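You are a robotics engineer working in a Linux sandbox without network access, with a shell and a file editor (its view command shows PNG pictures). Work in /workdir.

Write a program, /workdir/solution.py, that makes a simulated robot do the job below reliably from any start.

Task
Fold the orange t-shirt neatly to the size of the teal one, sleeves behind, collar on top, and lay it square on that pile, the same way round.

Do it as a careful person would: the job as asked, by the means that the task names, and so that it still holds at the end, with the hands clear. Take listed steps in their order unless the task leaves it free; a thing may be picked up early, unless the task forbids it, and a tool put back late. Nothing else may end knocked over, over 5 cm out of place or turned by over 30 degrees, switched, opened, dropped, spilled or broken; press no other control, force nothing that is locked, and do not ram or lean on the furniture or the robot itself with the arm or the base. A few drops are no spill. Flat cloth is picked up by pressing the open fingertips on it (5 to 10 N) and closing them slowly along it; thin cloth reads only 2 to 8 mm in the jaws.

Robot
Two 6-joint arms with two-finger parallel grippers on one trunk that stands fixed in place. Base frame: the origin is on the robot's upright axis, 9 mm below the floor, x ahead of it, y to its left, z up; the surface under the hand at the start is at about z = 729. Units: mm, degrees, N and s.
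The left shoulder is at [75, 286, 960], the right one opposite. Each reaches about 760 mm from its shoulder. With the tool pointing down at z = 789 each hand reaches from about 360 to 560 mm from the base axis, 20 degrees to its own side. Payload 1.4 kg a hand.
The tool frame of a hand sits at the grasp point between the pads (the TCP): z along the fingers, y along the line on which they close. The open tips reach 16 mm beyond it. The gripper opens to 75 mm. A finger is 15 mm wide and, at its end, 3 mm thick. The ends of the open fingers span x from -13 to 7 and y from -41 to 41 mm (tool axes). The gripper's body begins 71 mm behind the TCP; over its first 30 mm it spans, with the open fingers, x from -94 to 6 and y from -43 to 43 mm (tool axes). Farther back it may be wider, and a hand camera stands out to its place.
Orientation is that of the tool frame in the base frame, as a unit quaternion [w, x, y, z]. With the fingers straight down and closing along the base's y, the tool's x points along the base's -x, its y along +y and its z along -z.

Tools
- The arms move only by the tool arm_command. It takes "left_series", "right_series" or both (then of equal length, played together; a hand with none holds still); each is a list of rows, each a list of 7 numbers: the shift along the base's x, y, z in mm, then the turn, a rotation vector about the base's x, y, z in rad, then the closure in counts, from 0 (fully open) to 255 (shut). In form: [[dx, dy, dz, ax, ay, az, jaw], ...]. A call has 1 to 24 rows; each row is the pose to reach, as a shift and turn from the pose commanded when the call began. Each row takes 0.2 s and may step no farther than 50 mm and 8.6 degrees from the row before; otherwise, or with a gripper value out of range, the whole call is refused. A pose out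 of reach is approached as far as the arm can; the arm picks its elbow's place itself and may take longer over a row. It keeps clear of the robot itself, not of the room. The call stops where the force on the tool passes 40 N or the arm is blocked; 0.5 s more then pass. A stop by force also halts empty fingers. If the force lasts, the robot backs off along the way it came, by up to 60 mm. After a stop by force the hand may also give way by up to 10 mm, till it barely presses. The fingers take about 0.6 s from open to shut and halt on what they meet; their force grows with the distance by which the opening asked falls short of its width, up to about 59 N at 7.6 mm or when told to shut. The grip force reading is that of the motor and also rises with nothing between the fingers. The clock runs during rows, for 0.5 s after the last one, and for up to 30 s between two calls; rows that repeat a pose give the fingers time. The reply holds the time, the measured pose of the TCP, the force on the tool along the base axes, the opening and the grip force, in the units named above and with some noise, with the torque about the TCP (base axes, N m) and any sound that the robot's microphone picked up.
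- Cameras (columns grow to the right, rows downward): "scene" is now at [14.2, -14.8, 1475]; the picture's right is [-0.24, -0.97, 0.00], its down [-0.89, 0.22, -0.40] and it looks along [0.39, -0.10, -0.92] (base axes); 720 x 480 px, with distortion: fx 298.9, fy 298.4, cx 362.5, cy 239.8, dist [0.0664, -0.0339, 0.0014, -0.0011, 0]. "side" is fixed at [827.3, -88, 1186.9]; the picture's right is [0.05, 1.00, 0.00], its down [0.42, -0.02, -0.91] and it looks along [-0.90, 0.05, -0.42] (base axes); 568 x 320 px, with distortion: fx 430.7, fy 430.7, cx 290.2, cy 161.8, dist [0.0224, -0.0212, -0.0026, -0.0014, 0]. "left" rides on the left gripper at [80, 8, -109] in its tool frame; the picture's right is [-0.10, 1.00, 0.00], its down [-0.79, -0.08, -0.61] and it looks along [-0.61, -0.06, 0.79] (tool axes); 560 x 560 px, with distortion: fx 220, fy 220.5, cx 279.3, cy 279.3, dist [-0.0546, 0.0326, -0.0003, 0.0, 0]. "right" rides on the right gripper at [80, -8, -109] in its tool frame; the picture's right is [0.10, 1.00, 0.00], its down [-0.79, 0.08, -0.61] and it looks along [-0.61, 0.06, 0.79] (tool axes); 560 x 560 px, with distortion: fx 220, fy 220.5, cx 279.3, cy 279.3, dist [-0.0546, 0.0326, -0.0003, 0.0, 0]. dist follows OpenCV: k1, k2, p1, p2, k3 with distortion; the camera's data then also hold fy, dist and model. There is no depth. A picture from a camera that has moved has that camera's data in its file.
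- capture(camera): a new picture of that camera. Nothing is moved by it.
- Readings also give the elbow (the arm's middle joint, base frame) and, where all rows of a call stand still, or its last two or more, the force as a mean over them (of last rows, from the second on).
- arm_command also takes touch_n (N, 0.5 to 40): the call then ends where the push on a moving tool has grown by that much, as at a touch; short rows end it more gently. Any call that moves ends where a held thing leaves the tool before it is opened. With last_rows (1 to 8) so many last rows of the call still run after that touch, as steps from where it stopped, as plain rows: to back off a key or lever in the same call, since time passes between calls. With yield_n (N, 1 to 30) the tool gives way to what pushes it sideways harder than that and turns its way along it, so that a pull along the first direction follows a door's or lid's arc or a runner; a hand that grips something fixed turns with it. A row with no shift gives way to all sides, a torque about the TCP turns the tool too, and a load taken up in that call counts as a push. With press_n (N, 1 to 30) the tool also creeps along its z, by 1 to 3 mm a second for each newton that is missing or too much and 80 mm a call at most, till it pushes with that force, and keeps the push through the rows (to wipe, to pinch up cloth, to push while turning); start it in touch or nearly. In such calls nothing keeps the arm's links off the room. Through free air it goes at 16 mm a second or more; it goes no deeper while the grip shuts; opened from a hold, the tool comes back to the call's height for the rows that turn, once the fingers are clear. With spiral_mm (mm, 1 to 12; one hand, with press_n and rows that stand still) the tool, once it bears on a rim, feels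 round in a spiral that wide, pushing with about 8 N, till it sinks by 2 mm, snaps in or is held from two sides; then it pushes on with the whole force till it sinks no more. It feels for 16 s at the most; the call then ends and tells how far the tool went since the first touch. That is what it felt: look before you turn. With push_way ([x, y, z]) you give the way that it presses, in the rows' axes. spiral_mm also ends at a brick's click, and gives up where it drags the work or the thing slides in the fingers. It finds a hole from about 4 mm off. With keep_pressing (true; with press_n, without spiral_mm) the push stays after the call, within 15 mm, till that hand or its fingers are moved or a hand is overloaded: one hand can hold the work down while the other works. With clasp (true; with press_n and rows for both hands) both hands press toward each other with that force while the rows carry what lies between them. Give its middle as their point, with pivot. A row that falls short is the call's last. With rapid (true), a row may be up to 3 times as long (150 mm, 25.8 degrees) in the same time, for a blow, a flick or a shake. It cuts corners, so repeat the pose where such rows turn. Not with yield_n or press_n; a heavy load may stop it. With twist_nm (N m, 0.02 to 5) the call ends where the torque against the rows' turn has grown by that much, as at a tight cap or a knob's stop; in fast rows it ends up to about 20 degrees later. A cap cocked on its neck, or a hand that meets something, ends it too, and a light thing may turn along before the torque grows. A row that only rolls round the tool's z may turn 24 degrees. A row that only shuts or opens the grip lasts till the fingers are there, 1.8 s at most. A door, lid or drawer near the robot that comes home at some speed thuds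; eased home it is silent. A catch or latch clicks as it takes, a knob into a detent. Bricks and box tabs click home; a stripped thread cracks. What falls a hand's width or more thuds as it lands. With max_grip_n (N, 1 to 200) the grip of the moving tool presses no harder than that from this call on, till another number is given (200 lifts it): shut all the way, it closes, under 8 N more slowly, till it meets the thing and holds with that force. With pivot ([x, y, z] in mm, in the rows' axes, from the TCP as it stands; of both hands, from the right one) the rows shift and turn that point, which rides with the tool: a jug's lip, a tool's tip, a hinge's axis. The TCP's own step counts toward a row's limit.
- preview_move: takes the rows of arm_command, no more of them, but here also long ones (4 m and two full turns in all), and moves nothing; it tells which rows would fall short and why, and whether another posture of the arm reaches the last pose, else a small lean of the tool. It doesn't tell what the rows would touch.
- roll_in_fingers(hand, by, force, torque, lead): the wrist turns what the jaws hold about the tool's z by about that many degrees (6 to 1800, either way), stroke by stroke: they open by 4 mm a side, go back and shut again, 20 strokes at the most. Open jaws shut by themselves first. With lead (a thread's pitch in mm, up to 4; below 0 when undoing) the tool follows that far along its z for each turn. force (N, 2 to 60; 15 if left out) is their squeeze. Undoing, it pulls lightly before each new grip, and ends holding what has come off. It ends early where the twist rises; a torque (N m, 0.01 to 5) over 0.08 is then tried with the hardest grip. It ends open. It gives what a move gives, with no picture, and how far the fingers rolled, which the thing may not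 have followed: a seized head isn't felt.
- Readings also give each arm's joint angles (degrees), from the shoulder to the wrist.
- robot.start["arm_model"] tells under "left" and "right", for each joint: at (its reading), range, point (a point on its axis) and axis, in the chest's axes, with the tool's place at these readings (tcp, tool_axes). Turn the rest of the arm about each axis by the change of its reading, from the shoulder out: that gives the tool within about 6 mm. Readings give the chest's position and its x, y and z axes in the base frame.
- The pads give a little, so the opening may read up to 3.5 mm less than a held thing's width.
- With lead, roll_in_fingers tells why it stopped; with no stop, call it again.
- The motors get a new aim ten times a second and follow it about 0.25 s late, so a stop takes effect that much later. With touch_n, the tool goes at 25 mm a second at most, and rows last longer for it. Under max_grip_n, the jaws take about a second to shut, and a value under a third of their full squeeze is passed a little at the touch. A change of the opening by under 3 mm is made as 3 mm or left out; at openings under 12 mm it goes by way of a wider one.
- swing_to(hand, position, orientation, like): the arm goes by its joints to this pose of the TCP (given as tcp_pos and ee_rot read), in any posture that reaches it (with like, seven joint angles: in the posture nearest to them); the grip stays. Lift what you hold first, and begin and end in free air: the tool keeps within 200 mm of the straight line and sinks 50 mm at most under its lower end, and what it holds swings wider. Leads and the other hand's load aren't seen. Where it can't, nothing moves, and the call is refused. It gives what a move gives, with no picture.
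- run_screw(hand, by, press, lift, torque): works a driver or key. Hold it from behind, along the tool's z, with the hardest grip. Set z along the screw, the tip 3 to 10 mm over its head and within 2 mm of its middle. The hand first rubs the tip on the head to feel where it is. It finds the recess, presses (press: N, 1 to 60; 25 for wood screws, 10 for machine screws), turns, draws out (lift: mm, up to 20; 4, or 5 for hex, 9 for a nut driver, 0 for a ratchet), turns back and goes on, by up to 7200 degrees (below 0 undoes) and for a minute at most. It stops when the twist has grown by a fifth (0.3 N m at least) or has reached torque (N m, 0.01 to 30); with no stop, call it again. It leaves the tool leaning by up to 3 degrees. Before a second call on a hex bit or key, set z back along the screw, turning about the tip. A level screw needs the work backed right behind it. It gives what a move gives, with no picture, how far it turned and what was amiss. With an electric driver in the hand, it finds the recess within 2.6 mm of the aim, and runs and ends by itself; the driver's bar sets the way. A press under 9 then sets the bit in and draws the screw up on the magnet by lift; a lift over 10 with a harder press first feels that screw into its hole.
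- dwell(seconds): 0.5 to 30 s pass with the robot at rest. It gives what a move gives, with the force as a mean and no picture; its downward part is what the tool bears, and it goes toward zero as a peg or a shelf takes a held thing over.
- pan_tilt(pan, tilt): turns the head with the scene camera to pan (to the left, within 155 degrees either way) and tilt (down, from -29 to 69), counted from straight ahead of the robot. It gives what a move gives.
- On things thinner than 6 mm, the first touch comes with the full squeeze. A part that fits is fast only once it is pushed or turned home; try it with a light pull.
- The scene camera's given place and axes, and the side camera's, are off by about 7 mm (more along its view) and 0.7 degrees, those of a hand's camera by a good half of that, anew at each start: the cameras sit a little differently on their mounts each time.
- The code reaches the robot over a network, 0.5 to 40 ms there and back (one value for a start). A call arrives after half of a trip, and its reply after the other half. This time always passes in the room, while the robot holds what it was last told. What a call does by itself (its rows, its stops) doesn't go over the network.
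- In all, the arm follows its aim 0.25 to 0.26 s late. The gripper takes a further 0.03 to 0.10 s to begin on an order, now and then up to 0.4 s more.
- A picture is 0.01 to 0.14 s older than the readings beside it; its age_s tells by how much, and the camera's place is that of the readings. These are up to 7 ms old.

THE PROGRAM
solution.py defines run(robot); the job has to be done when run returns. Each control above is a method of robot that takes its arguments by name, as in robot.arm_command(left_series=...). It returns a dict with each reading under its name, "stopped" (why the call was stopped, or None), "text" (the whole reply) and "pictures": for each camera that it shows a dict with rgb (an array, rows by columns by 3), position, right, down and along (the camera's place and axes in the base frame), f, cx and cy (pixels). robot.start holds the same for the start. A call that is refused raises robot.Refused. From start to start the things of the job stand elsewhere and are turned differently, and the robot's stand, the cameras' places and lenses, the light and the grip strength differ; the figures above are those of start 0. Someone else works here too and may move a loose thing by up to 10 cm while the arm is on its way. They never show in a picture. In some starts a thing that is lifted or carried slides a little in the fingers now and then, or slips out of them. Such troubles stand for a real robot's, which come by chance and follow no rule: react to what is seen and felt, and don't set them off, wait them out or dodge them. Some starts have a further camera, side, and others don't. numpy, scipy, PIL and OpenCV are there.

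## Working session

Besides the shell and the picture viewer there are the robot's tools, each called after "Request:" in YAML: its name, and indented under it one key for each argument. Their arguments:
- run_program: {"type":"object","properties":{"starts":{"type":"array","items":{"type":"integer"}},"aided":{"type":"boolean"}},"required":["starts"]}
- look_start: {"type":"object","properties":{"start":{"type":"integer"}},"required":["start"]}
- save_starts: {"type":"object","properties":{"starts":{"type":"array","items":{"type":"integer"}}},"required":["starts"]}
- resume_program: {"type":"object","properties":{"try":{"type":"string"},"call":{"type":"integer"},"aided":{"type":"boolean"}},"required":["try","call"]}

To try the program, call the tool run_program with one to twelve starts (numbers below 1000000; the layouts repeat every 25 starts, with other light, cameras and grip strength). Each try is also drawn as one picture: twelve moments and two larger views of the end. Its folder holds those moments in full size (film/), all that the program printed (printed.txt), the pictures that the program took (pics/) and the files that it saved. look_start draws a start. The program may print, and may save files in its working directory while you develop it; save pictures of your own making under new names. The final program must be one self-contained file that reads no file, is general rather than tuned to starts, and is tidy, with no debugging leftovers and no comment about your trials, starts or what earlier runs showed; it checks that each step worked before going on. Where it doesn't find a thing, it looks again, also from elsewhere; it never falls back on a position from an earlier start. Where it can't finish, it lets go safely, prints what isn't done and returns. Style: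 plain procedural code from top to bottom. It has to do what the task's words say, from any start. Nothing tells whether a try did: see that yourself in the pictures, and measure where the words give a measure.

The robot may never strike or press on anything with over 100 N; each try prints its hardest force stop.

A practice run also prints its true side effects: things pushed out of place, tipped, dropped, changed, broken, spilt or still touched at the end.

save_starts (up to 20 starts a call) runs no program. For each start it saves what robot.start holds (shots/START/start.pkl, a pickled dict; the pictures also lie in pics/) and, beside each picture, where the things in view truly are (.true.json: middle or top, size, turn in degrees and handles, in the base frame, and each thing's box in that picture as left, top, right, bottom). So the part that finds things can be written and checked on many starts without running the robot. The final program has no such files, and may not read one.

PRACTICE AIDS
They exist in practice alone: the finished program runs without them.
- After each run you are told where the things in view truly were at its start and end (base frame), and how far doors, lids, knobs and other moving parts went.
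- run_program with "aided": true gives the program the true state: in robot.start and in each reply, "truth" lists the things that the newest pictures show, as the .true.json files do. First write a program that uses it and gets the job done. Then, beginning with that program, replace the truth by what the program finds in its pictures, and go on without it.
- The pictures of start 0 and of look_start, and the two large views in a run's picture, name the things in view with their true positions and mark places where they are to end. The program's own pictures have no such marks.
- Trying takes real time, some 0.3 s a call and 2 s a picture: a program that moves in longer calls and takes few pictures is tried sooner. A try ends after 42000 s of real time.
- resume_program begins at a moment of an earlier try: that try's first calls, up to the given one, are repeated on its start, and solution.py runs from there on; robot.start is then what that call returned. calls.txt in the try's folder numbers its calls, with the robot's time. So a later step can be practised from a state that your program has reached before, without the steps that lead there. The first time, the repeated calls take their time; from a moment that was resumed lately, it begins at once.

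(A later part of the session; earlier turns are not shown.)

View /workdir/tmp/m.png

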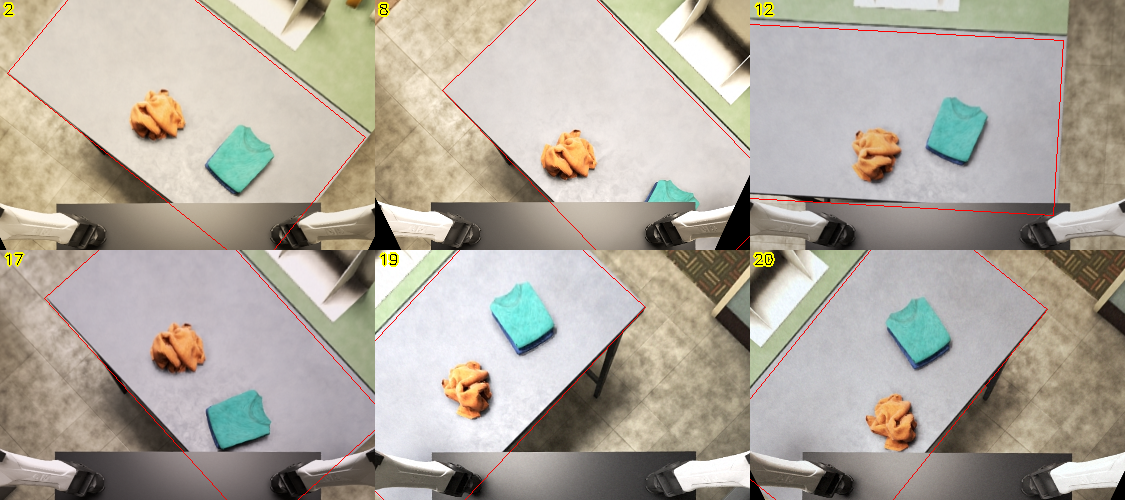

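```bash
cd /workdir/dev && wc -l *.py && cat a_motion.py
```

```text
    48 S.py
   231 a_motion.py
   258 b_vision.py
   234 c_hands.py
    36 common.py
   204 d_steps.py
    39 dbg.py
   341 e_fold.py
    13 edit.py
    32 fake.py
    43 fake2.py
    46 fake3.py
    12 g1.py
    22 g2.py
    17 h1.py
     9 l1.py
    16 lay.py
     4 mkres.py
    16 p1.py
    16 p2.py
     6 pe.py
    16 pl.py
     9 quiet.py
    21 row.py
    25 seq.py
     9 show.py
    38 smoke.py
    14 steps.py
    18 sum.py
    11 tv.py
    16 v1.py
    12 v10.py
     8 v11.py
    13 v12.py
     8 v2.py
     9 v3.py
     8 v4.py
    11 v5.py
    13 v6.py
    12 v7.py
    16 v8.py
    11 v9.py
    45 x_fling.py
    30 x_full.py
    27 x_guard.py
    28 x_h4.py
    14 x_head.py
     2 x_job.py
    31 x_res.py
    23 x_survey.py
    19 x_t.py
     2 x_v.py
    29 x_y.py
  2191 total
"""Folds the orange t-shirt and lays it on the pile of folded shirts.

Lengths are in mm, angles in degrees, places in the robot's base frame.
"""
import itertools

import cv2
import numpy as np
from scipy import ndimage
from scipy.optimize import least_squares
from scipy.spatial.transform import Rotation

# ---------------------------------------------------------------- the robot

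HANDS = ("left", "right")
SIDE = {"left": 1.0, "right": -1.0}
OTHER = {"left": "right", "right": "left"}
UP = np.array([0.0, 0.0, 1.0])
BASE = {"left": np.array([60.0, 300.0, 960.0]), "right": np.array([60.0, -300.0, 960.0])}
SHOULDER_OUT, UPPER_ARM, FOREARM, FOREARM_BEND = 20.0, 264.0, 252.3, 13.76
WRIST, TOOL, TOOL_OFFSET = 74.0, 166.3, 44.0
JOINT_LOW = np.array([-140.0, -85.0, 28.0, -86.0, -84.0, -115.0])
JOINT_HIGH = np.array([140.0, 115.0, 165.0, 86.0, 84.0, 115.0])
TIP = np.array([-3.0, 0.0, 13.0])  # middle of the fingertips, in tool axes
# The hand's bulk as balls (x, y, z in tool axes, radius): fingers, body, wrist, camera.
HAND_BALLS = np.array([[0, 0, -10, 14], [-15, 0, -45, 30], [-44, 0, -85, 52], [-44, 0, -125, 36],
                       [-44, 0, -170, 48], [80, 0, -109, 24], [30, 0, -100, 12]], float)
ARM_BALLS = np.array([[-140], [-70], [0], [70], [130], [190], [252]], float)  # their distances from the elbow
# Round each ball of hand and arm, the room that the other arm's balls must keep out of.
GUARD_RADII = np.array([28, 44, 62, 52, 84, 24, 12, 62, 80, 76, 72, 64, 58, 64], float)
SHELF_MIDDLE = np.array([-50.0, 0.0, 863.0])  # the shelf that carries the arms
SHELF_HALF = np.array([200.0, 420.0, 30.0])


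# ---------------------------------------------------------------- geometry

def unit(v):
    return v / (np.linalg.norm(v, axis=-1, keepdims=True) + 1e-12)


def wrap(angle):
    return (angle + 180.0) % 360.0 - 180.0


def heading(v):
    return np.degrees(np.arctan2(v[..., 1], v[..., 0]))


def way(angle):
    return np.stack([np.cos(np.radians(angle)), np.sin(np.radians(angle))], -1)


def at(xy, z):
    return np.array([xy[0], xy[1], z], float)


def over(value, limit=0.0):
    return np.maximum(0.0, value - limit)


def placed(points, pose):
    """Points (to the left, ahead) of a frame (x, y, heading), as places on the table."""
    points, pose = np.asarray(points, float), np.asarray(pose, float)
    return (pose[..., :2] + points[..., :1] * way(pose[..., 2] + 90)
            + points[..., 1:2] * way(pose[..., 2]))


def local(places, pose):
    """The reverse of placed."""
    return (places - pose[:2]) @ np.stack([way(pose[2] + 90), way(pose[2])], -1)


def angle_between(rots, others):
    """The turn from each orientation of one stack to each of another."""
    trace = rots.reshape(-1, 9) @ others.reshape(-1, 9).T
    return np.degrees(np.arccos(np.clip((trace - 1) / 2, -1, 1)))


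def turned(axis, angle):
    return Rotation.from_rotvec(np.multiply.outer(angle, axis), degrees=True).as_matrix()


def tool_rot(yaw, lean=0.0, bank=0.0):
    """Fingers down, the back of the hand facing yaw; the tips lean that way, and bank to its left."""
    yaw, lean, bank = np.broadcast_arrays(yaw, lean, bank)
    angles = np.stack([yaw, 180.0 - lean, -bank], -1).reshape(-1, 3)
    return Rotation.from_euler("ZYX", angles, degrees=True).as_matrix().reshape(yaw.shape + (3, 3))


def joints_for(hand, pos, rot):
    """Joint angles for a stack of tool poses; beyond reach the elbow angle leaves its range."""
    x, z = rot[..., 0], rot[..., 2]
    wrist = pos - TOOL * z - TOOL_OFFSET * x - BASE[hand]
    yaw = np.arctan2(wrist[..., 1], wrist[..., 0])
    out = np.stack([np.cos(yaw), np.sin(yaw), 0 * yaw], -1)
    pitch = np.arctan2((z * out).sum(-1), z[..., 2]) % (2 * np.pi)
    bank = np.arcsin(np.clip((z * np.cross(UP, out)).sum(-1), -1, 1))
    r = np.hypot(wrist[..., 0], wrist[..., 1]) - SHOULDER_OUT - WRIST * np.sin(pitch)
    h = wrist[..., 2] - WRIST * np.cos(pitch)
    c = (r * r + h * h - UPPER_ARM ** 2 - FOREARM ** 2) / (2 * UPPER_ARM * FOREARM)
    bend = np.arccos(np.clip(c, -1, 1)) - over(c, 1)
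    shoulder = np.arctan2(r, h) - np.arctan2(FOREARM * np.sin(bend), UPPER_ARM + FOREARM * np.cos(bend))
    elbow = bend + np.radians(FOREARM_BEND)
    x0 = np.cos(pitch)[..., None] * out - np.sin(pitch)[..., None] * UP
    roll = np.arctan2((np.cross(x0, x) * z).sum(-1), (x0 * x).sum(-1))
    return np.degrees(np.stack([yaw, shoulder, elbow, pitch - shoulder - elbow, bank, roll], -1))


def pose_for(hand, joints):
    """The tool pose at these joint angles."""
    yaw, shoulder, elbow, flex, bank, roll = np.radians(joints)
    out = np.array([np.cos(yaw), np.sin(yaw), 0])
    pitch = shoulder + elbow + flex
    slopes = np.array([shoulder, shoulder + elbow - np.radians(FOREARM_BEND), pitch, pitch + np.pi / 2])
    upper, fore, link, x0 = np.outer(np.sin(slopes), out) + np.outer(np.cos(slopes), UP)
    wrist = BASE[hand] + SHOULDER_OUT * out + UPPER_ARM * upper + FOREARM * fore + WRIST * link
    z = np.cos(bank) * link + np.sin(bank) * np.cross(UP, out)
    x = np.cos(roll) * x0 + np.sin(roll) * np.cross(z, x0)
    return wrist + TOOL * z + TOOL_OFFSET * x, np.stack([x, np.cross(z, x), z], -1)


def joint_room(hand, pos, rot):
    """How far the tightest joint is from its end."""
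    joints = joints_for(hand, pos, rot)
    return np.minimum(joints - JOINT_LOW, JOINT_HIGH - joints).min(-1)


def ball_places(pos, rot):
    return pos[..., None, :] + np.einsum("...ij,kj->...ki", rot, HAND_BALLS[:, :3])


def arm_balls(hand, pos, rot):
    """The places of the balls that stand for the hand and the arm."""
    yaw, shoulder, elbow = np.moveaxis(np.radians(joints_for(hand, pos, rot)[..., :3, None, None]), -3, 0)
    out = np.cos(yaw) * [1, 0, 0] + np.sin(yaw) * [0, 1, 0]
    upper, fore = (np.sin(slope) * out + np.cos(slope) * UP
                   for slope in (shoulder, shoulder + elbow - np.radians(FOREARM_BEND)))
    arm = BASE[hand] + SHOULDER_OUT * out + (UPPER_ARM - over(-ARM_BALLS)) * upper + over(ARM_BALLS) * fore
    return np.concatenate([ball_places(pos, rot), arm], -2)


def room_between(balls, others):
    """The clearance between two arms, or between those of two stacks."""
    squares = ((balls ** 2).sum(-1)[..., None] + (others ** 2).sum(-1)[..., None, :]
               - 2 * balls @ np.swapaxes(others, -1, -2))
    return (np.sqrt(over(squares)) - GUARD_RADII[:, None] - GUARD_RADII).min((-2, -1))


# ---------------------------------------------------------------- moving the arms
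# A stance is (place of the TCP, orientation, opening). job["aim"] holds each hand's commanded one.

def measured(job, hand):
    w, x, y, z = job["reply"][hand + "_ee_rot"]
    return np.array(job["reply"][hand + "_tcp_pos"], float), Rotation.from_quat([x, y, z, w]).as_matrix()


def tip_of(stance):
    return stance[0] + stance[1] @ TIP


def stance_at(tip, rot, gap):
    return tip - rot @ TIP, rot, gap


def rows_needed(start, goal, step, turn):
    share = max(np.linalg.norm(goal[0] - start[0]) / step, angle_between(start[1], goal[1]).item() / turn)
    return max(1, int(np.ceil(share)))


def line(start, goal, rows):
    """Evenly spaced stances that lead from one stance to another."""
    turn = Rotation.from_matrix(goal[1] @ start[1].T).as_rotvec()
    return [(start[0] + (goal[0] - start[0]) * s, Rotation.from_rotvec(turn * s).as_matrix() @ start[1], goal[2])
            for s in np.arange(1, rows + 1) / rows]


def play(job, paths):
    """Takes the hands through equally long lists of stances. False if the robot stopped on the way."""
    rows = {hand: [job["aim"][hand]] for hand in paths}
    for goals in zip(*paths.values()):
        count = max(rows_needed(rows[hand][-1], goal, 125, 22) for hand, goal in zip(paths, goals))
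        for hand, goal in zip(paths, goals):
            rows[hand] += line(rows[hand][-1], goal, count)
    series = {}
    for hand, (first, *rest) in rows.items():
        series[hand + "_series"] = [
            np.r_[pos - first[0], Rotation.from_matrix(rot @ first[1].T).as_rotvec(),
                  np.clip(255 * (1 - gap / 75), 0, 255)].tolist() for pos, rot, gap in rest[:24]]
    reply = job["reply"] = job["robot"].arm_command(**series, rapid=True)
    job["aim"].update({hand: path[:25][-1] for hand, path in rows.items()})
    miss = max(np.linalg.norm(measured(job, hand)[0] - job["aim"][hand][0]) for hand in rows)
    if reply["stopped"] or ("out of reach" in reply["text"] and miss > 40):
        job["aim"].update({hand: (*measured(job, hand), job["aim"][hand][2]) for hand in rows})
        job["adrift"].update(rows)
        return False
    rest = {hand: path[25:] for hand, path in rows.items() if len(path) > 25}
    return not rest or play(job, rest)


def set_gap(job, hands, gap):
    return play(job, {hand: [(*job["aim"][hand][:2], gap)] for hand in hands})


def travel(job, goals):
    """Moves through free air, by the joints, to a stance for each hand."""
    starts = {hand: joints_for(hand, *job["aim"][hand][:2]) for hand in HANDS}
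    changes = {hand: joints_for(hand, *goals.get(hand, job["aim"][hand])[:2]) - starts[hand] for hand in HANDS}
    count = 1 + int(max(np.linalg.norm(change / [12, 12, 12, 18, 18, 20]) for change in changes.values()))
    shares = np.arange(1, count + 1)[:, None] / count
    # An arm may swing round, and roll its wrist, early or late on the way.
    timings = [shares + shares * (1 - shares) * [swing, 0, 0, 0, 0, roll]
               for swing, roll in itertools.product((0, 1, -1), repeat=2)]
    paths = {hand: [[pose_for(hand, starts[hand] + share * changes[hand]) for share in timing] for timing in timings]
             for hand in HANDS}
    left, right = (np.array([arm_balls(hand, *map(np.array, zip(*path))) for path in paths[hand]]) for hand in HANDS)
    cost = (over(30, room_between(left[:, None], right)) ** 2).sum(-1)
    picks = dict(zip(HANDS, np.unravel_index(cost.argmin(), cost.shape)))
    return play(job, {hand: [(*pose, goals[hand][2]) for pose in paths[hand][picks[hand]]] for hand in goals})


def park(job):
    """Takes the open hands out of the scene camera's view of the table."""
    goals = {hand: (*pose_for(hand, [SIDE[hand] * 62, 0, 100, 70, 0, 0]), job["aim"][hand][2])
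             for hand in HANDS if job["aim"][hand][2] > 0}
    if not travel(job, goals):
        travel(job, goals)
    for hand in sorted(job["adrift"] & set(goals)):
        x, y, z, w = Rotation.from_matrix(goals[hand][1]).as_quat().tolist()
        job["reply"] = job["robot"].swing_to(hand=hand, position=goals[hand][0].tolist(), orientation=[w, x, y, z])
        job["aim"][hand] = goals[hand]
        job["adrift"].remove(hand)
```

```bash
cd /workdir/dev && cat b_vision.py
```

```text
# ---------------------------------------------------------------- seeing
# Pictures are redrawn as plan views: GRID holds the place on the table of each of their cells.

CELL = 2.0
CORNER = np.array([-200.0, -1000.0])
GRID = CORNER + CELL * np.stack(np.meshgrid(np.arange(750), np.arange(1000)), -1)


def project(picture, points):
    """The pixels at which a camera sees these points."""
    d = np.asarray(points, float) - picture["position"]
    depth = np.maximum(d @ picture["along"], 1e-3)
    x, y = d @ picture["right"] / depth, d @ picture["down"] / depth
    k1, k2, p1, p2, k3 = picture.get("dist", np.zeros(5))
    r2 = x * x + y * y
    radial = 1 + k1 * r2 + k2 * r2 ** 2 + k3 * r2 ** 3
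    u = x * radial + 2 * p1 * x * y + p2 * (r2 + 2 * x * x)
    v = y * radial + p1 * (r2 + 2 * y * y) + 2 * p2 * x * y
    pixels = np.stack([picture["f"] * u + picture["cx"], picture.get("fy", picture["f"]) * v + picture["cy"]], -1)
    pixels[r2 > 2.6] = -1000
    return pixels


def resample(picture, places, height):
    """The colours that the picture shows at a grid of places on a level plane."""
    pixels = project(picture, np.dstack([places, np.full(places.shape[:2], height)])).astype(np.float32)
    return cv2.remap(picture["rgb"], pixels[..., 0], pixels[..., 1], cv2.INTER_LINEAR).astype(np.float32)


def corrected(picture, fix):
    """The picture with its camera shifted and turned by fix, given in the camera's own axes."""
    axes = np.stack([picture["right"], picture["down"], picture["along"]], -1)
    right, down, along = (axes @ Rotation.from_rotvec(fix[3:6], degrees=True).as_matrix()).T
    return dict(picture, position=picture["position"] + axes @ fix[:3], right=right, down=down, along=along)


def look(job):
    return corrected(job["robot"].capture(camera="scene")["pictures"]["scene"], job["camera_fix"])


def find_fingertip(picture, pos, rot, side):
    """Where one open fingertip should be, the pixel at which it shows, and how clearly it does."""
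    tip = pos + rot @ [5, side * 39, 15]
    end, root = project(picture, [tip, pos + rot @ [-12, side * 43, -25]])
    along = unit(end - root)
    back = -np.arange(1.0, 7.0)
    flank = 2 - back / 4
    probes = (np.outer(np.r_[back, back, back, 1.5, 2.5], along)
              + np.outer(np.r_[0 * back, flank, -flank, 0, 0], [-along[1], along[0]]))
    shifts = np.arange(-15, 15.1, 0.5)
    tries = end + np.stack(np.meshgrid(shifts, shifts), -1).reshape(-1, 2)
    light = np.log(picture["rgb"].max(-1).astype(np.float32) + 25)
    seen = ndimage.map_coordinates(light, (tries[:, None] + probes).T[::-1], order=1, mode="nearest")
    finger, one_side, other_side, beyond = np.split(seen, [6, 12, 18])
    score = (np.minimum(one_side, other_side) - finger).mean(0) + beyond.min(0) - finger[:2].mean(0)
    return tip, tries[score.argmax()], score.max()


def is_orange(rgb):
    red, green, blue = np.moveaxis(rgb, -1, 0)
    return (red - blue > 0.2 * (red + blue + 20)) & (red > 1.08 * green)


def is_teal(rgb):
    red, green, blue = np.moveaxis(rgb, -1, 0)
    return (green - red > 0.12 * (green + red + 20)) & (abs(green - blue) < 0.55 * (green - red)) & (green > 90)


def behind_shelf(picture, places, height):
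    """Which places the shelf hides from the scene camera, with a margin."""
    eye = picture["position"]
    share = (eye[2] - SHELF_MIDDLE[2] - SHELF_HALF[2]) / (eye[2] - height)
    return (abs(eye[:2] + share * (places - eye[:2]) - SHELF_MIDDLE[:2]) < SHELF_HALF[:2] + 22).all(-1)


def largest_outline(mask, least_area):
    contours = cv2.findContours(mask.astype(np.uint8), cv2.RETR_EXTERNAL, cv2.CHAIN_APPROX_NONE)[0]
    contours = [c for c in contours if cv2.contourArea(c) * CELL ** 2 > least_area]
    return CORNER + CELL * max(contours, key=cv2.contourArea)[:, 0] if contours else None


def distance_to(points, polygon):
    """How far each point is from the polygon's edge."""
    edges = np.roll(polygon, -1, 0) - polygon
    offsets = points[:, None] - polygon
    share = np.clip((offsets * edges).sum(-1) / ((edges ** 2).sum(-1) + 1e-9), 0, 1)
    return np.linalg.norm(offsets - share[..., None] * edges, axis=-1).min(1)


def outside_box(places, pose, size):
    """How far places lie outside a rectangle about a pose; negative inside it."""
    beyond = abs(local(places, pose)) - np.asarray(size) / 2
    return np.linalg.norm(over(beyond), axis=-1) - over(-beyond.max(-1))


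def mirrored(half):
    half = np.array(half, float)
    return np.vstack([half, half[::-1] * [-1, 1]])


TABLE_SIZE = (1275.0, 700.0)
PILE_HEIGHT = 42.0
PILE_SIZE = np.array([184.0, 222.0])
FOLDED_SHAPE = mirrored([(45, -111), (81, -106), (87, -40), (88, 76), (82, 86), (61, 93), (49, 103), (39, 96), (15, 92)])


def find_pile(job, picture):
    """The pile's pose (its middle and the heading of its collar), or None. Once known, it may be partly covered."""
    height = job["table_z"] + PILE_HEIGHT - 8
    view = resample(picture, GRID, height)
    outline = largest_outline(is_teal(view), 5000)
    if outline is None:
        return None
    columns, rows = np.round((outline - CORNER) / CELL).astype(int).T
    covered = cv2.dilate(cv2.erode(is_orange(view).astype(np.uint8), np.ones((5, 5))), np.ones((15, 15)))
    edge = outline[~behind_shelf(picture, outline, height) & (covered[rows, columns] == 0)][::2]
    if len(edge) < 40:
        return None
    known = job["pile"]

    def misses(pose):
        change = [] if known is None else (pose - known) / [40, 40, 3]
        return np.r_[distance_to(local(edge, pose), FOLDED_SHAPE), change]

    guesses = [np.r_[edge.mean(0) - shift * way(angle), angle if known is None else known[2]]
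               for angle in range(0, 360, 30) for shift in (0, 60)]
    best = min((least_squares(misses, guess, loss="cauchy", f_scale=3, max_nfev=30) for guess in guesses),
               key=lambda fit: fit.cost)
    return np.r_[best.x[:2], wrap(best.x[2])] if np.percentile(best.fun, 75) < 8 else None


def find_table(job, picture):
    """The pose of the table-sized rectangle that best covers the plain surface round the pile."""
    steps = 8.0 * np.arange(-170, 171)
    offsets = np.stack(np.meshgrid(steps, steps), -1)
    places = job["pile"][:2] + offsets
    view = resample(dict(picture, rgb=cv2.GaussianBlur(picture["rgb"], (0, 0), 1.5)), places, job["table_z"])
    seen = view.any(-1) & ~behind_shelf(picture, places, job["table_z"])
    light = np.log(view + 20)
    tint = light - light.mean(-1, keepdims=True)
    near_pile = seen & ~is_orange(view) & (abs(outside_box(places, job["pile"], PILE_SIZE) - 90) < 40)
    off_tint = np.linalg.norm(tint - np.median(tint[near_pile], 0), axis=-1)
    grain = ndimage.uniform_filter(np.hypot(*np.gradient(light.mean(-1))), 3)
    plain = np.exp(-(off_tint / 0.05) ** 2 - (grain / 0.03) ** 2)
    plain = np.where(seen, plain, 0.4).astype(np.float32)
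    best_score, best_pose = -1.0, None
    for angle in np.arange(-90, 90, 1.0):
        cells = ((placed(offsets, [0, 0, angle]) - steps[0]) / 8).astype(np.float32)
        score = cv2.blur(cv2.remap(plain, cells[..., 0], cells[..., 1], cv2.INTER_LINEAR),
                         [round(size / 8) for size in TABLE_SIZE], borderType=cv2.BORDER_CONSTANT)
        if score.max() > best_score:
            middle = placed(offsets.reshape(-1, 2)[score.argmax()], np.r_[job["pile"][:2], angle])
            best_score, best_pose = score.max(), np.r_[middle, angle]
    return best_pose


def find_shirt(job, picture, height=6.0):
    """The outline of the orange shirt, taken to lie this high over the table, or None."""
    on_table = outside_box(GRID, job["table"], TABLE_SIZE) < 15
    mask = is_orange(resample(picture, GRID, job["table_z"] + height)) & on_table
    return largest_outline(ndimage.binary_opening(mask, np.ones((2, 2))), 3000)


# The flat shirt: u to the left of its middle line, v up from the hem.
SHIRT_LENGTH, SHIRT_WIDTH = 428.0, 302.0
NECK_MARKS = mirrored([(6, -12), (18, -11), (29, -9), (39, -4), (47, 0), (54, -7), (62, -15), (76, -19), (92, -23),
                       (108, -27)])


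def find_neck(outline, expected, marks=NECK_MARKS):
    """The pose between the two points of the collar, near the expected one; their distance; and the misfit."""
    polygon = cv2.approxPolyDP(outline.astype(np.float32), 1.2, True)[:, 0]

    def misses(guess):
        widening, left_slope, right_slope = guess[3:]
        u, v = marks.T
        points = np.c_[u + widening * np.clip(u / 47, -1, 1), v + (left_slope * over(u, 60) + right_slope * over(-u, 60)) / 50]
        return np.r_[distance_to(placed(points, guess), polygon), guess[3:] / 3, (guess[2] - expected[2]) / 4,
                     np.full(4, local(guess[:2], expected)[0] / 16)]

    guesses = [np.r_[placed([u, edge_along(outline, expected, u, True) + 10], expected), expected[2], 0, 0, 0]
               for u in range(-45, 46, 15)]
    best = min((least_squares(misses, guess, loss="soft_l1", f_scale=3, max_nfev=30) for guess in guesses),
               key=lambda fit: fit.cost)
    return best.x[:3], 94 + 2 * best.x[3], best.cost


def collar_mark(picture, neck, height):
    """How clearly the deep seam of the front collar shows below the pose between the collar's points."""
    across, down = np.meshgrid(np.arange(-100.0, 101, 2), np.arange(0.0, 141, 2))
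    light = np.log(resample(picture, placed(np.dstack([across, -down]), neck), height).sum(-1) + 10)
    dark = cv2.GaussianBlur(light, (0, 0), 2.5) - cv2.GaussianBlur(light, (0, 0), 1)
    dark = np.tanh(dark / (3 * np.median(abs(dark[15:, 20:-20])) + 1e-4))
    marks = []
    for width, depth in itertools.product((19, 21, 23, 25), (18, 24, 30)):
        seam = np.zeros((19, 51), np.float32)
        cv2.ellipse(seam, (25, 18 - depth), (width, depth), 0, 0, 180, 1.0)
        marks.append(cv2.matchTemplate(dark, seam / seam.sum(), cv2.TM_CCORR)[10:26, 19:32].max())
    return max(marks)


def find_corners(outline):
    """The outline's outward corners and, for each, the direction that leads into the cloth."""
    ahead, behind = (unit(np.roll(outline, shift, 0) - outline) for shift in (14, -14))
    sharpness = ndimage.gaussian_filter1d((ahead * behind).sum(-1), 1.5, mode="wrap")
    inward = unit(ahead + behind)
    peaks = (sharpness > -0.72) & (sharpness == ndimage.maximum_filter1d(sharpness, 17, mode="wrap"))
    return [(outline[k], inward[k]) for k in np.flatnonzero(peaks)
            if depth_in(outline, outline[k] + 8 * inward[k]) > 0]


def depth_in(outline, place):
    return cv2.pointPolygonTest(outline.astype(np.float32), place.tolist(), True)


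HEM_MARKS = mirrored([(20, 0), (60, 0), (100, 0), (149, 55), (149, 90), (149, 125), (149, 160)])


def find_hem(outline):
    """The pose of the hem's middle, if the shirt's lower part lies open; or None."""
    if cv2.contourArea(outline.astype(np.float32)) < 0.65 * SHIRT_LENGTH * SHIRT_WIDTH:
        return None
    polygon = cv2.approxPolyDP(outline.astype(np.float32), 1.5, True)[:, 0]

    def misses(guess):
        shear, narrowing = guess[3:]
        marks = HEM_MARKS @ [[1 - narrowing, shear], [0, 1]] - [0, 170]
        u, v = (local(outline[::8], guess) + [0, 170]).T
        jutting = np.minimum(over(np.maximum(abs(u) - 155, shear * u - v - 8)), over(170, v))
        return np.r_[distance_to(placed(marks, guess), polygon), 25 * shear, 120 * narrowing, jutting / 3]

    fits = [least_squares(misses, np.r_[placed([0, shift], np.r_[outline.mean(0), angle]), angle, 0, 0],
                          loss="soft_l1", f_scale=7, max_nfev=30, x_scale=[1, 1, 0.4, 0.01, 0.01])
            for angle in range(0, 360, 30) for shift in (-40, 10)]
    best = min(fits, key=lambda fit: fit.cost)
    hem = np.r_[placed([0, -170], best.x), wrap(best.x[2])]
    left, right = hem_corners(outline, hem)
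    return hem if best.cost < 220 and abs(np.linalg.norm(left - right) - SHIRT_WIDTH) < 28 else None


def hem_corners(outline, hem):
    return np.array([outline[np.argmax(local(outline, hem) @ [side, -1])] for side in (1, -1)])


def edge_along(outline, pose, u, far):
    """Where the line at u of this frame meets the outline at its near or far end (as v)."""
    points = local(outline, pose)
    crossing = points[abs(points[:, 0] - u) < abs(points[:, 0] - u).min() + 3, 1]
    return crossing.max() if far else crossing.min()


def sides_at(outline, pose, levels):
    """The right and left edge (as u) of the outline at each level v of this frame."""
    u, v = local(outline, pose).T
    bands = [u[abs(v - level) < abs(v - level).min() + 4] for level in levels]
    return np.array([(band.min(), band.max()) for band in bands])
```

```bash
cd /workdir/dev && cat c_hands.py
```

```text
# ---------------------------------------------------------------- handling cloth
# A route is a list of points (u, v, height over the table) for a fingertip, in the frame of a pose.

def every(*values):
    """All combinations of the values, one to a row."""
    return np.stack(np.meshgrid(*values), -1).reshape(-1, len(values)).astype(float)


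WRIST_ANGLES = every(np.arange(-49, 106, 7), np.arange(-36, 37, 12), np.arange(-110, 111, 10))
WRIST_TURNS = tool_rot(0, WRIST_ANGLES[:, 0], WRIST_ANGLES[:, 1]) @ turned(UP, WRIST_ANGLES[:, 2])
GRIP_YAWS, GRIP_LEANS = every(np.arange(-180, 180, 5), np.arange(-35, 46, 5)).T
GRIP_ROTS = tool_rot(GRIP_YAWS, GRIP_LEANS)
CLEARANCE = 22.0  # between the arms
FIRST_BITE = 12.0  # how far inside an edge to pinch; more after a miss
OUT_OF_REACH = 260.0  # grips that cost more are not tried
LAY_POSES = every(np.arange(180, 761, 20), np.arange(-420, 421, 20), np.arange(-180, 180, 5))


def above(job, place, height):
    return at(place, job["table_z"] + height)


def strain(job, hand, tip, rots):
    """A penalty for orientations that bring a joint near its end or the hand near shelf, table or pile."""
    pos = tip - rots @ TIP
    balls, radii = ball_places(pos, rots), HAND_BALLS[:, 3]
    shelf = np.linalg.norm(over(abs(balls - SHELF_MIDDLE), SHELF_HALF), axis=-1) - radii
    ground = job["table_z"] + PILE_HEIGHT * (outside_box(balls[..., :2], job["pile"], PILE_SIZE) < radii)
    height = (balls[..., 2] - radii - ground)[..., 2:]
    return 40 * over(4, joint_room(hand, pos, rots)) + 20 * over(24, shelf.min(-1)) + 20 * over(4, height.min(-1))


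def orientations(job, hand, tip, wished, other, care=10):
    """The orientations, best first, in which a hand can be at a place beside the other's stance; and their costs."""
    options = np.concatenate([turned(UP, heading(tip - BASE[hand])) @ WRIST_TURNS, wished[None]])
    cost = strain(job, hand, tip, options) + angle_between(options, wished)[:, 0]
    room = room_between(arm_balls(hand, tip - options @ TIP, options), arm_balls(OTHER[hand], *other[:2]))
    cost += care * (over(-room) + 0.3 * over(CLEARANCE, room))
    best = np.argsort(cost)[:350]
    return options[best], cost[best]


def reachable_path(job, hand, wishes, other_path, care):
    """Stances that follow the wished fingertip places exactly and their orientations as well as the arm can."""
    rots, cost, layers = job["aim"][hand][1][None], np.zeros(1), []
    for (tip, wished, _), other in zip(wishes, other_path):
        options, own = orientations(job, hand, tip, wished, other, care)
        step = angle_between(options, rots)
        total = cost + 0.08 * step ** 2 + 5 * over(step, 20) + 1000 * over(step, 45)
        rots, cost = options, total.min(1) + own
        layers.append((rots, total.argmin(1)))
    choice, path = cost.argmin(), []
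    for (tip, _, gap), (rots, before) in zip(wishes[::-1], layers[::-1]):
        path.insert(0, stance_at(tip, rots[choice], gap))
        choice = before[choice]
    return path


def carry(job, waypoints, steps):
    """Takes the fingertips through waypoints (place, wished orientation), each leg at its step per row."""
    wishes = {hand: [(tip_of(job["aim"][hand]), *job["aim"][hand][1:])] for hand in waypoints}
    for leg, step in enumerate(steps):
        goals = {hand: (*points[leg], job["aim"][hand][2]) for hand, points in waypoints.items()}
        count = max(rows_needed(wishes[hand][-1], goals[hand], step, 12) for hand in goals)
        for hand in goals:
            wishes[hand] += line(wishes[hand][-1], goals[hand], count)
    paths = {hand: [stance_at(*wish) for wish in path[1:]] for hand, path in wishes.items()}
    for hand, care in list(zip(2 * list(wishes), (1, 10, 10)))[2 - len(wishes):]:
        other_path = paths.get(OTHER[hand], itertools.repeat(job["aim"][OTHER[hand]]))
        paths[hand] = reachable_path(job, hand, wishes[hand][1:], other_path, care)
    return play(job, paths)


def holds(job, hand):
    return job["aim"][hand][2] == 0 and job["reply"][hand + "_grip_width"] > 0.6


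def follow(job, pose, routes, rots, steps):
    """Carries the cloth along routes. False if a hand lost it or was stopped."""
    waypoints = {hand: [(above(job, place, max(point[2], ground_at(job, place) + 12)), rots[hand])
                        for place, point in zip(placed(route, pose), route)] for hand, route in routes.items()}
    return carry(job, waypoints, steps) and all(holds(job, hand) for hand in routes)


def give_of(hand, place):
    """How the soft arm gives at this place, outward and up, under a push of about 7 N."""
    outward = place - BASE[hand][:2]
    distance = np.linalg.norm(outward)
    return at(np.interp(distance, [300, 480, 600, 660], [3, 8, 23, 29]) * unit(outward), 19 * (distance / 450) ** 2)


def pressing_cost(job, hand, place):
    """For each of GRIP_ROTS, a penalty for coming down at this place and pressing there."""
    tip = above(job, place, ground_at(job, place))
    return (strain(job, hand, tip, GRIP_ROTS) + strain(job, hand, tip + 50 * UP, GRIP_ROTS) + 0.02 * GRIP_LEANS ** 2
            + 40 * over(1, joint_room(hand, tip - give_of(hand, place) - GRIP_ROTS @ TIP, GRIP_ROTS)))


def choose_grips(job, spots, weight):
    """For each hand's (place, heading to close along): the cost and the grips (place, orientation)."""
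    options = {hand: (np.zeros(1), None, arm_balls(hand, *job["aim"][hand][:2])[None]) for hand in HANDS}
    for hand, (place, axis) in spots.items():
        tip = above(job, place, ground_at(job, place))
        cost = (pressing_cost(job, hand, place) + weight * abs(wrap(2 * (GRIP_YAWS + 90 - axis))) / 2
                + 0.1 * abs(wrap(GRIP_YAWS + SIDE[hand] * 50)))
        best = np.argsort(cost)[:250]
        options[hand] = cost[best], GRIP_ROTS[best], arm_balls(hand, tip - GRIP_ROTS[best] @ TIP, GRIP_ROTS[best])
    left, right = options.values()
    total = left[0][:, None] + right[0] + 10 * over(CLEARANCE, room_between(left[2][:, None], right[2]))
    if len(spots) == 2:
        total += 4 * over(spots["right"][0][1] - spots["left"][0][1], 70)
    picks = dict(zip(HANDS, np.unravel_index(total.argmin(), total.shape)))
    return total.min(), {hand: (spots[hand][0], options[hand][1][picks[hand]]) for hand in spots}


def grips_for(job, spots, weight):
    """Gives one or two spots to the hands that suit them best, in the spots' order. None if out of reach."""
    cost, grips = cheapest(choose_grips(job, dict(zip(hands, spots)), weight)
                           for hands in itertools.permutations(HANDS, len(spots)))
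    return grips if cost < OUT_OF_REACH else None


def crossing_cost(left, right, room=190):
    """A penalty for places of the two hands at which one comes near or across the other's arm."""
    cost = 0
    for hand, own, other in (("left", left, right), ("right", right, left)):
        arm = unit(own - BASE[hand][:2])
        apart = other - own
        aside = SIDE[hand] * (arm[..., 1] * apart[..., 0] - arm[..., 0] * apart[..., 1])
        cost = cost + 3 * over(room, np.where((arm * apart).sum(-1) > 0, np.linalg.norm(apart, axis=-1), aside))
    return cost


def reach_cost(hand, places, height=None):
    """A penalty for places where a hand can hardly hold cloth at this height, or (no height) pinch it."""
    far = 590 if height is None else np.interp(height, [0, 100, 240, 430, 560], [670, 720, 745, 725, 660])
    distance = np.linalg.norm(places - BASE[hand][:2], axis=-1)
    near = 275 if height is None else np.interp(height, [100, 400], [245, 210])
    return (0.3 * over(distance, far - 60) + 2 * over(distance, far) + 6 * over(distance, far + 30)
            + 3 * over(near, places[..., 0]) + 2 * over(near, distance))


def pinch_cost(one, other):
    """A penalty for two places that the hands can hardly pinch together."""
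    return np.minimum(*(reach_cost("left", left) + reach_cost("right", right) + crossing_cost(left, right)
                        for left, right in ((one, other), (other, one))))


def free_room(job, places):
    """How far places are from the table's edge and from the pile."""
    return np.minimum(-outside_box(places, job["table"], TABLE_SIZE), outside_box(places, job["pile"], PILE_SIZE))


def ground_cost(job, footprint, poses=LAY_POSES):
    """For each pose, a penalty for points (u, v) of the cloth that come near the pile or the table's edge."""
    cost = 0
    for point in footprint:
        places = placed(point, poses)
        cost = cost + (over(40, outside_box(places, job["pile"], PILE_SIZE)) ** 2
                       + 0.3 * over(30 + outside_box(places, job["table"], TABLE_SIZE)) ** 2)
    return np.sqrt(cost)


def route_cost(routes, room=180):
    """For each of LAY_POSES, a penalty for routes that the hands can hardly follow; no height means a pinch."""
    cost = 0
    for points in zip(*routes.values()):
        places = {hand: placed(point, LAY_POSES) for hand, point in zip(routes, points)}
        cost = cost + sum(reach_cost(hand, places[hand], *point[2:]) for hand, point in zip(routes, points))
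        if len(places) == 2:
            cost += crossing_cost(places["left"], places["right"], room)
    return cost


def side_by_side(hands, span, profile):
    """Routes of two hands, the first on the left, along a profile of (v, height)."""
    return {hand: [(side * span / 2, *point) for point in profile] for hand, side in zip(hands, (1, -1))}


def cheapest(choices):
    return min(choices, key=lambda choice: choice[0])


def ground_at(job, place):
    return PILE_HEIGHT if outside_box(place, job["pile"], PILE_SIZE) < 10 else 0.0


def firm_ground(job, place):
    """Whether a hand can press here, clear of the edges of the table and the pile."""
    return outside_box(place, job["table"], TABLE_SIZE) < -15 and not -20 < outside_box(place, job["pile"], PILE_SIZE) < 30


def hover(job, grips, gap):
    """Brings the hands over their grips, opened by gap. False if the robot stopped on the way."""
    goals = {hand: stance_at(above(job, place, 135), rot, gap) for hand, (place, rot) in grips.items()}
    for hand, (place, rot) in grips.items():
        tip, other = tip_of(goals[hand]), goals.get(OTHER[hand], job["aim"][OTHER[hand]])
        goals[hand] = stance_at(tip, orientations(job, hand, tip, rot, other)[0][0], gap)
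    return travel(job, goals)


def pinch(job, grips, gap=34):
    """Presses the open fingertips on the cloth and shuts them. True if every hand holds it."""
    if not hover(job, grips, gap):
        park(job)
        return False
    waypoints = {}
    for hand, (place, rot) in grips.items():
        waypoints[hand] = [(above(job, place, ground_at(job, place) + height), rot) for height in (50, 24)]
    pressed = {}
    for hand, (place, rot) in grips.items():
        pressed[hand] = [stance_at(above(job, place, ground_at(job, place) + height) - push * give_of(hand, place), rot, gap)
                         for height, push in ((16, 0), (9, 0), (3, 0), (3, 0.5), (3, 1))]
    if carry(job, waypoints, [45, 26]) and play(job, pressed) and set_gap(job, grips, 0):
        if all(holds(job, hand) for hand in grips):
            job["bite"] = FIRST_BITE
            return True
    job["bite"] = min(job["bite"] + 5, 27)
    let_go(job, grips)
    return False


def let_go(job, hands, gap=32):
    """Opens the hands, draws them up out of the cloth and parks both arms."""
    set_gap(job, hands, gap)
    waypoints = {}
    for hand in hands:
        tip, rot = tip_of(job["aim"][hand]), job["aim"][hand][1]
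        clear = tip + 60 * unit(UP - rot[:, 2])
        waypoints[hand] = [(clear, rot), (np.maximum(clear, [290, -np.inf, job["table_z"] + 170]), rot)]
    carry(job, waypoints, [25, 60])
    park(job)
```

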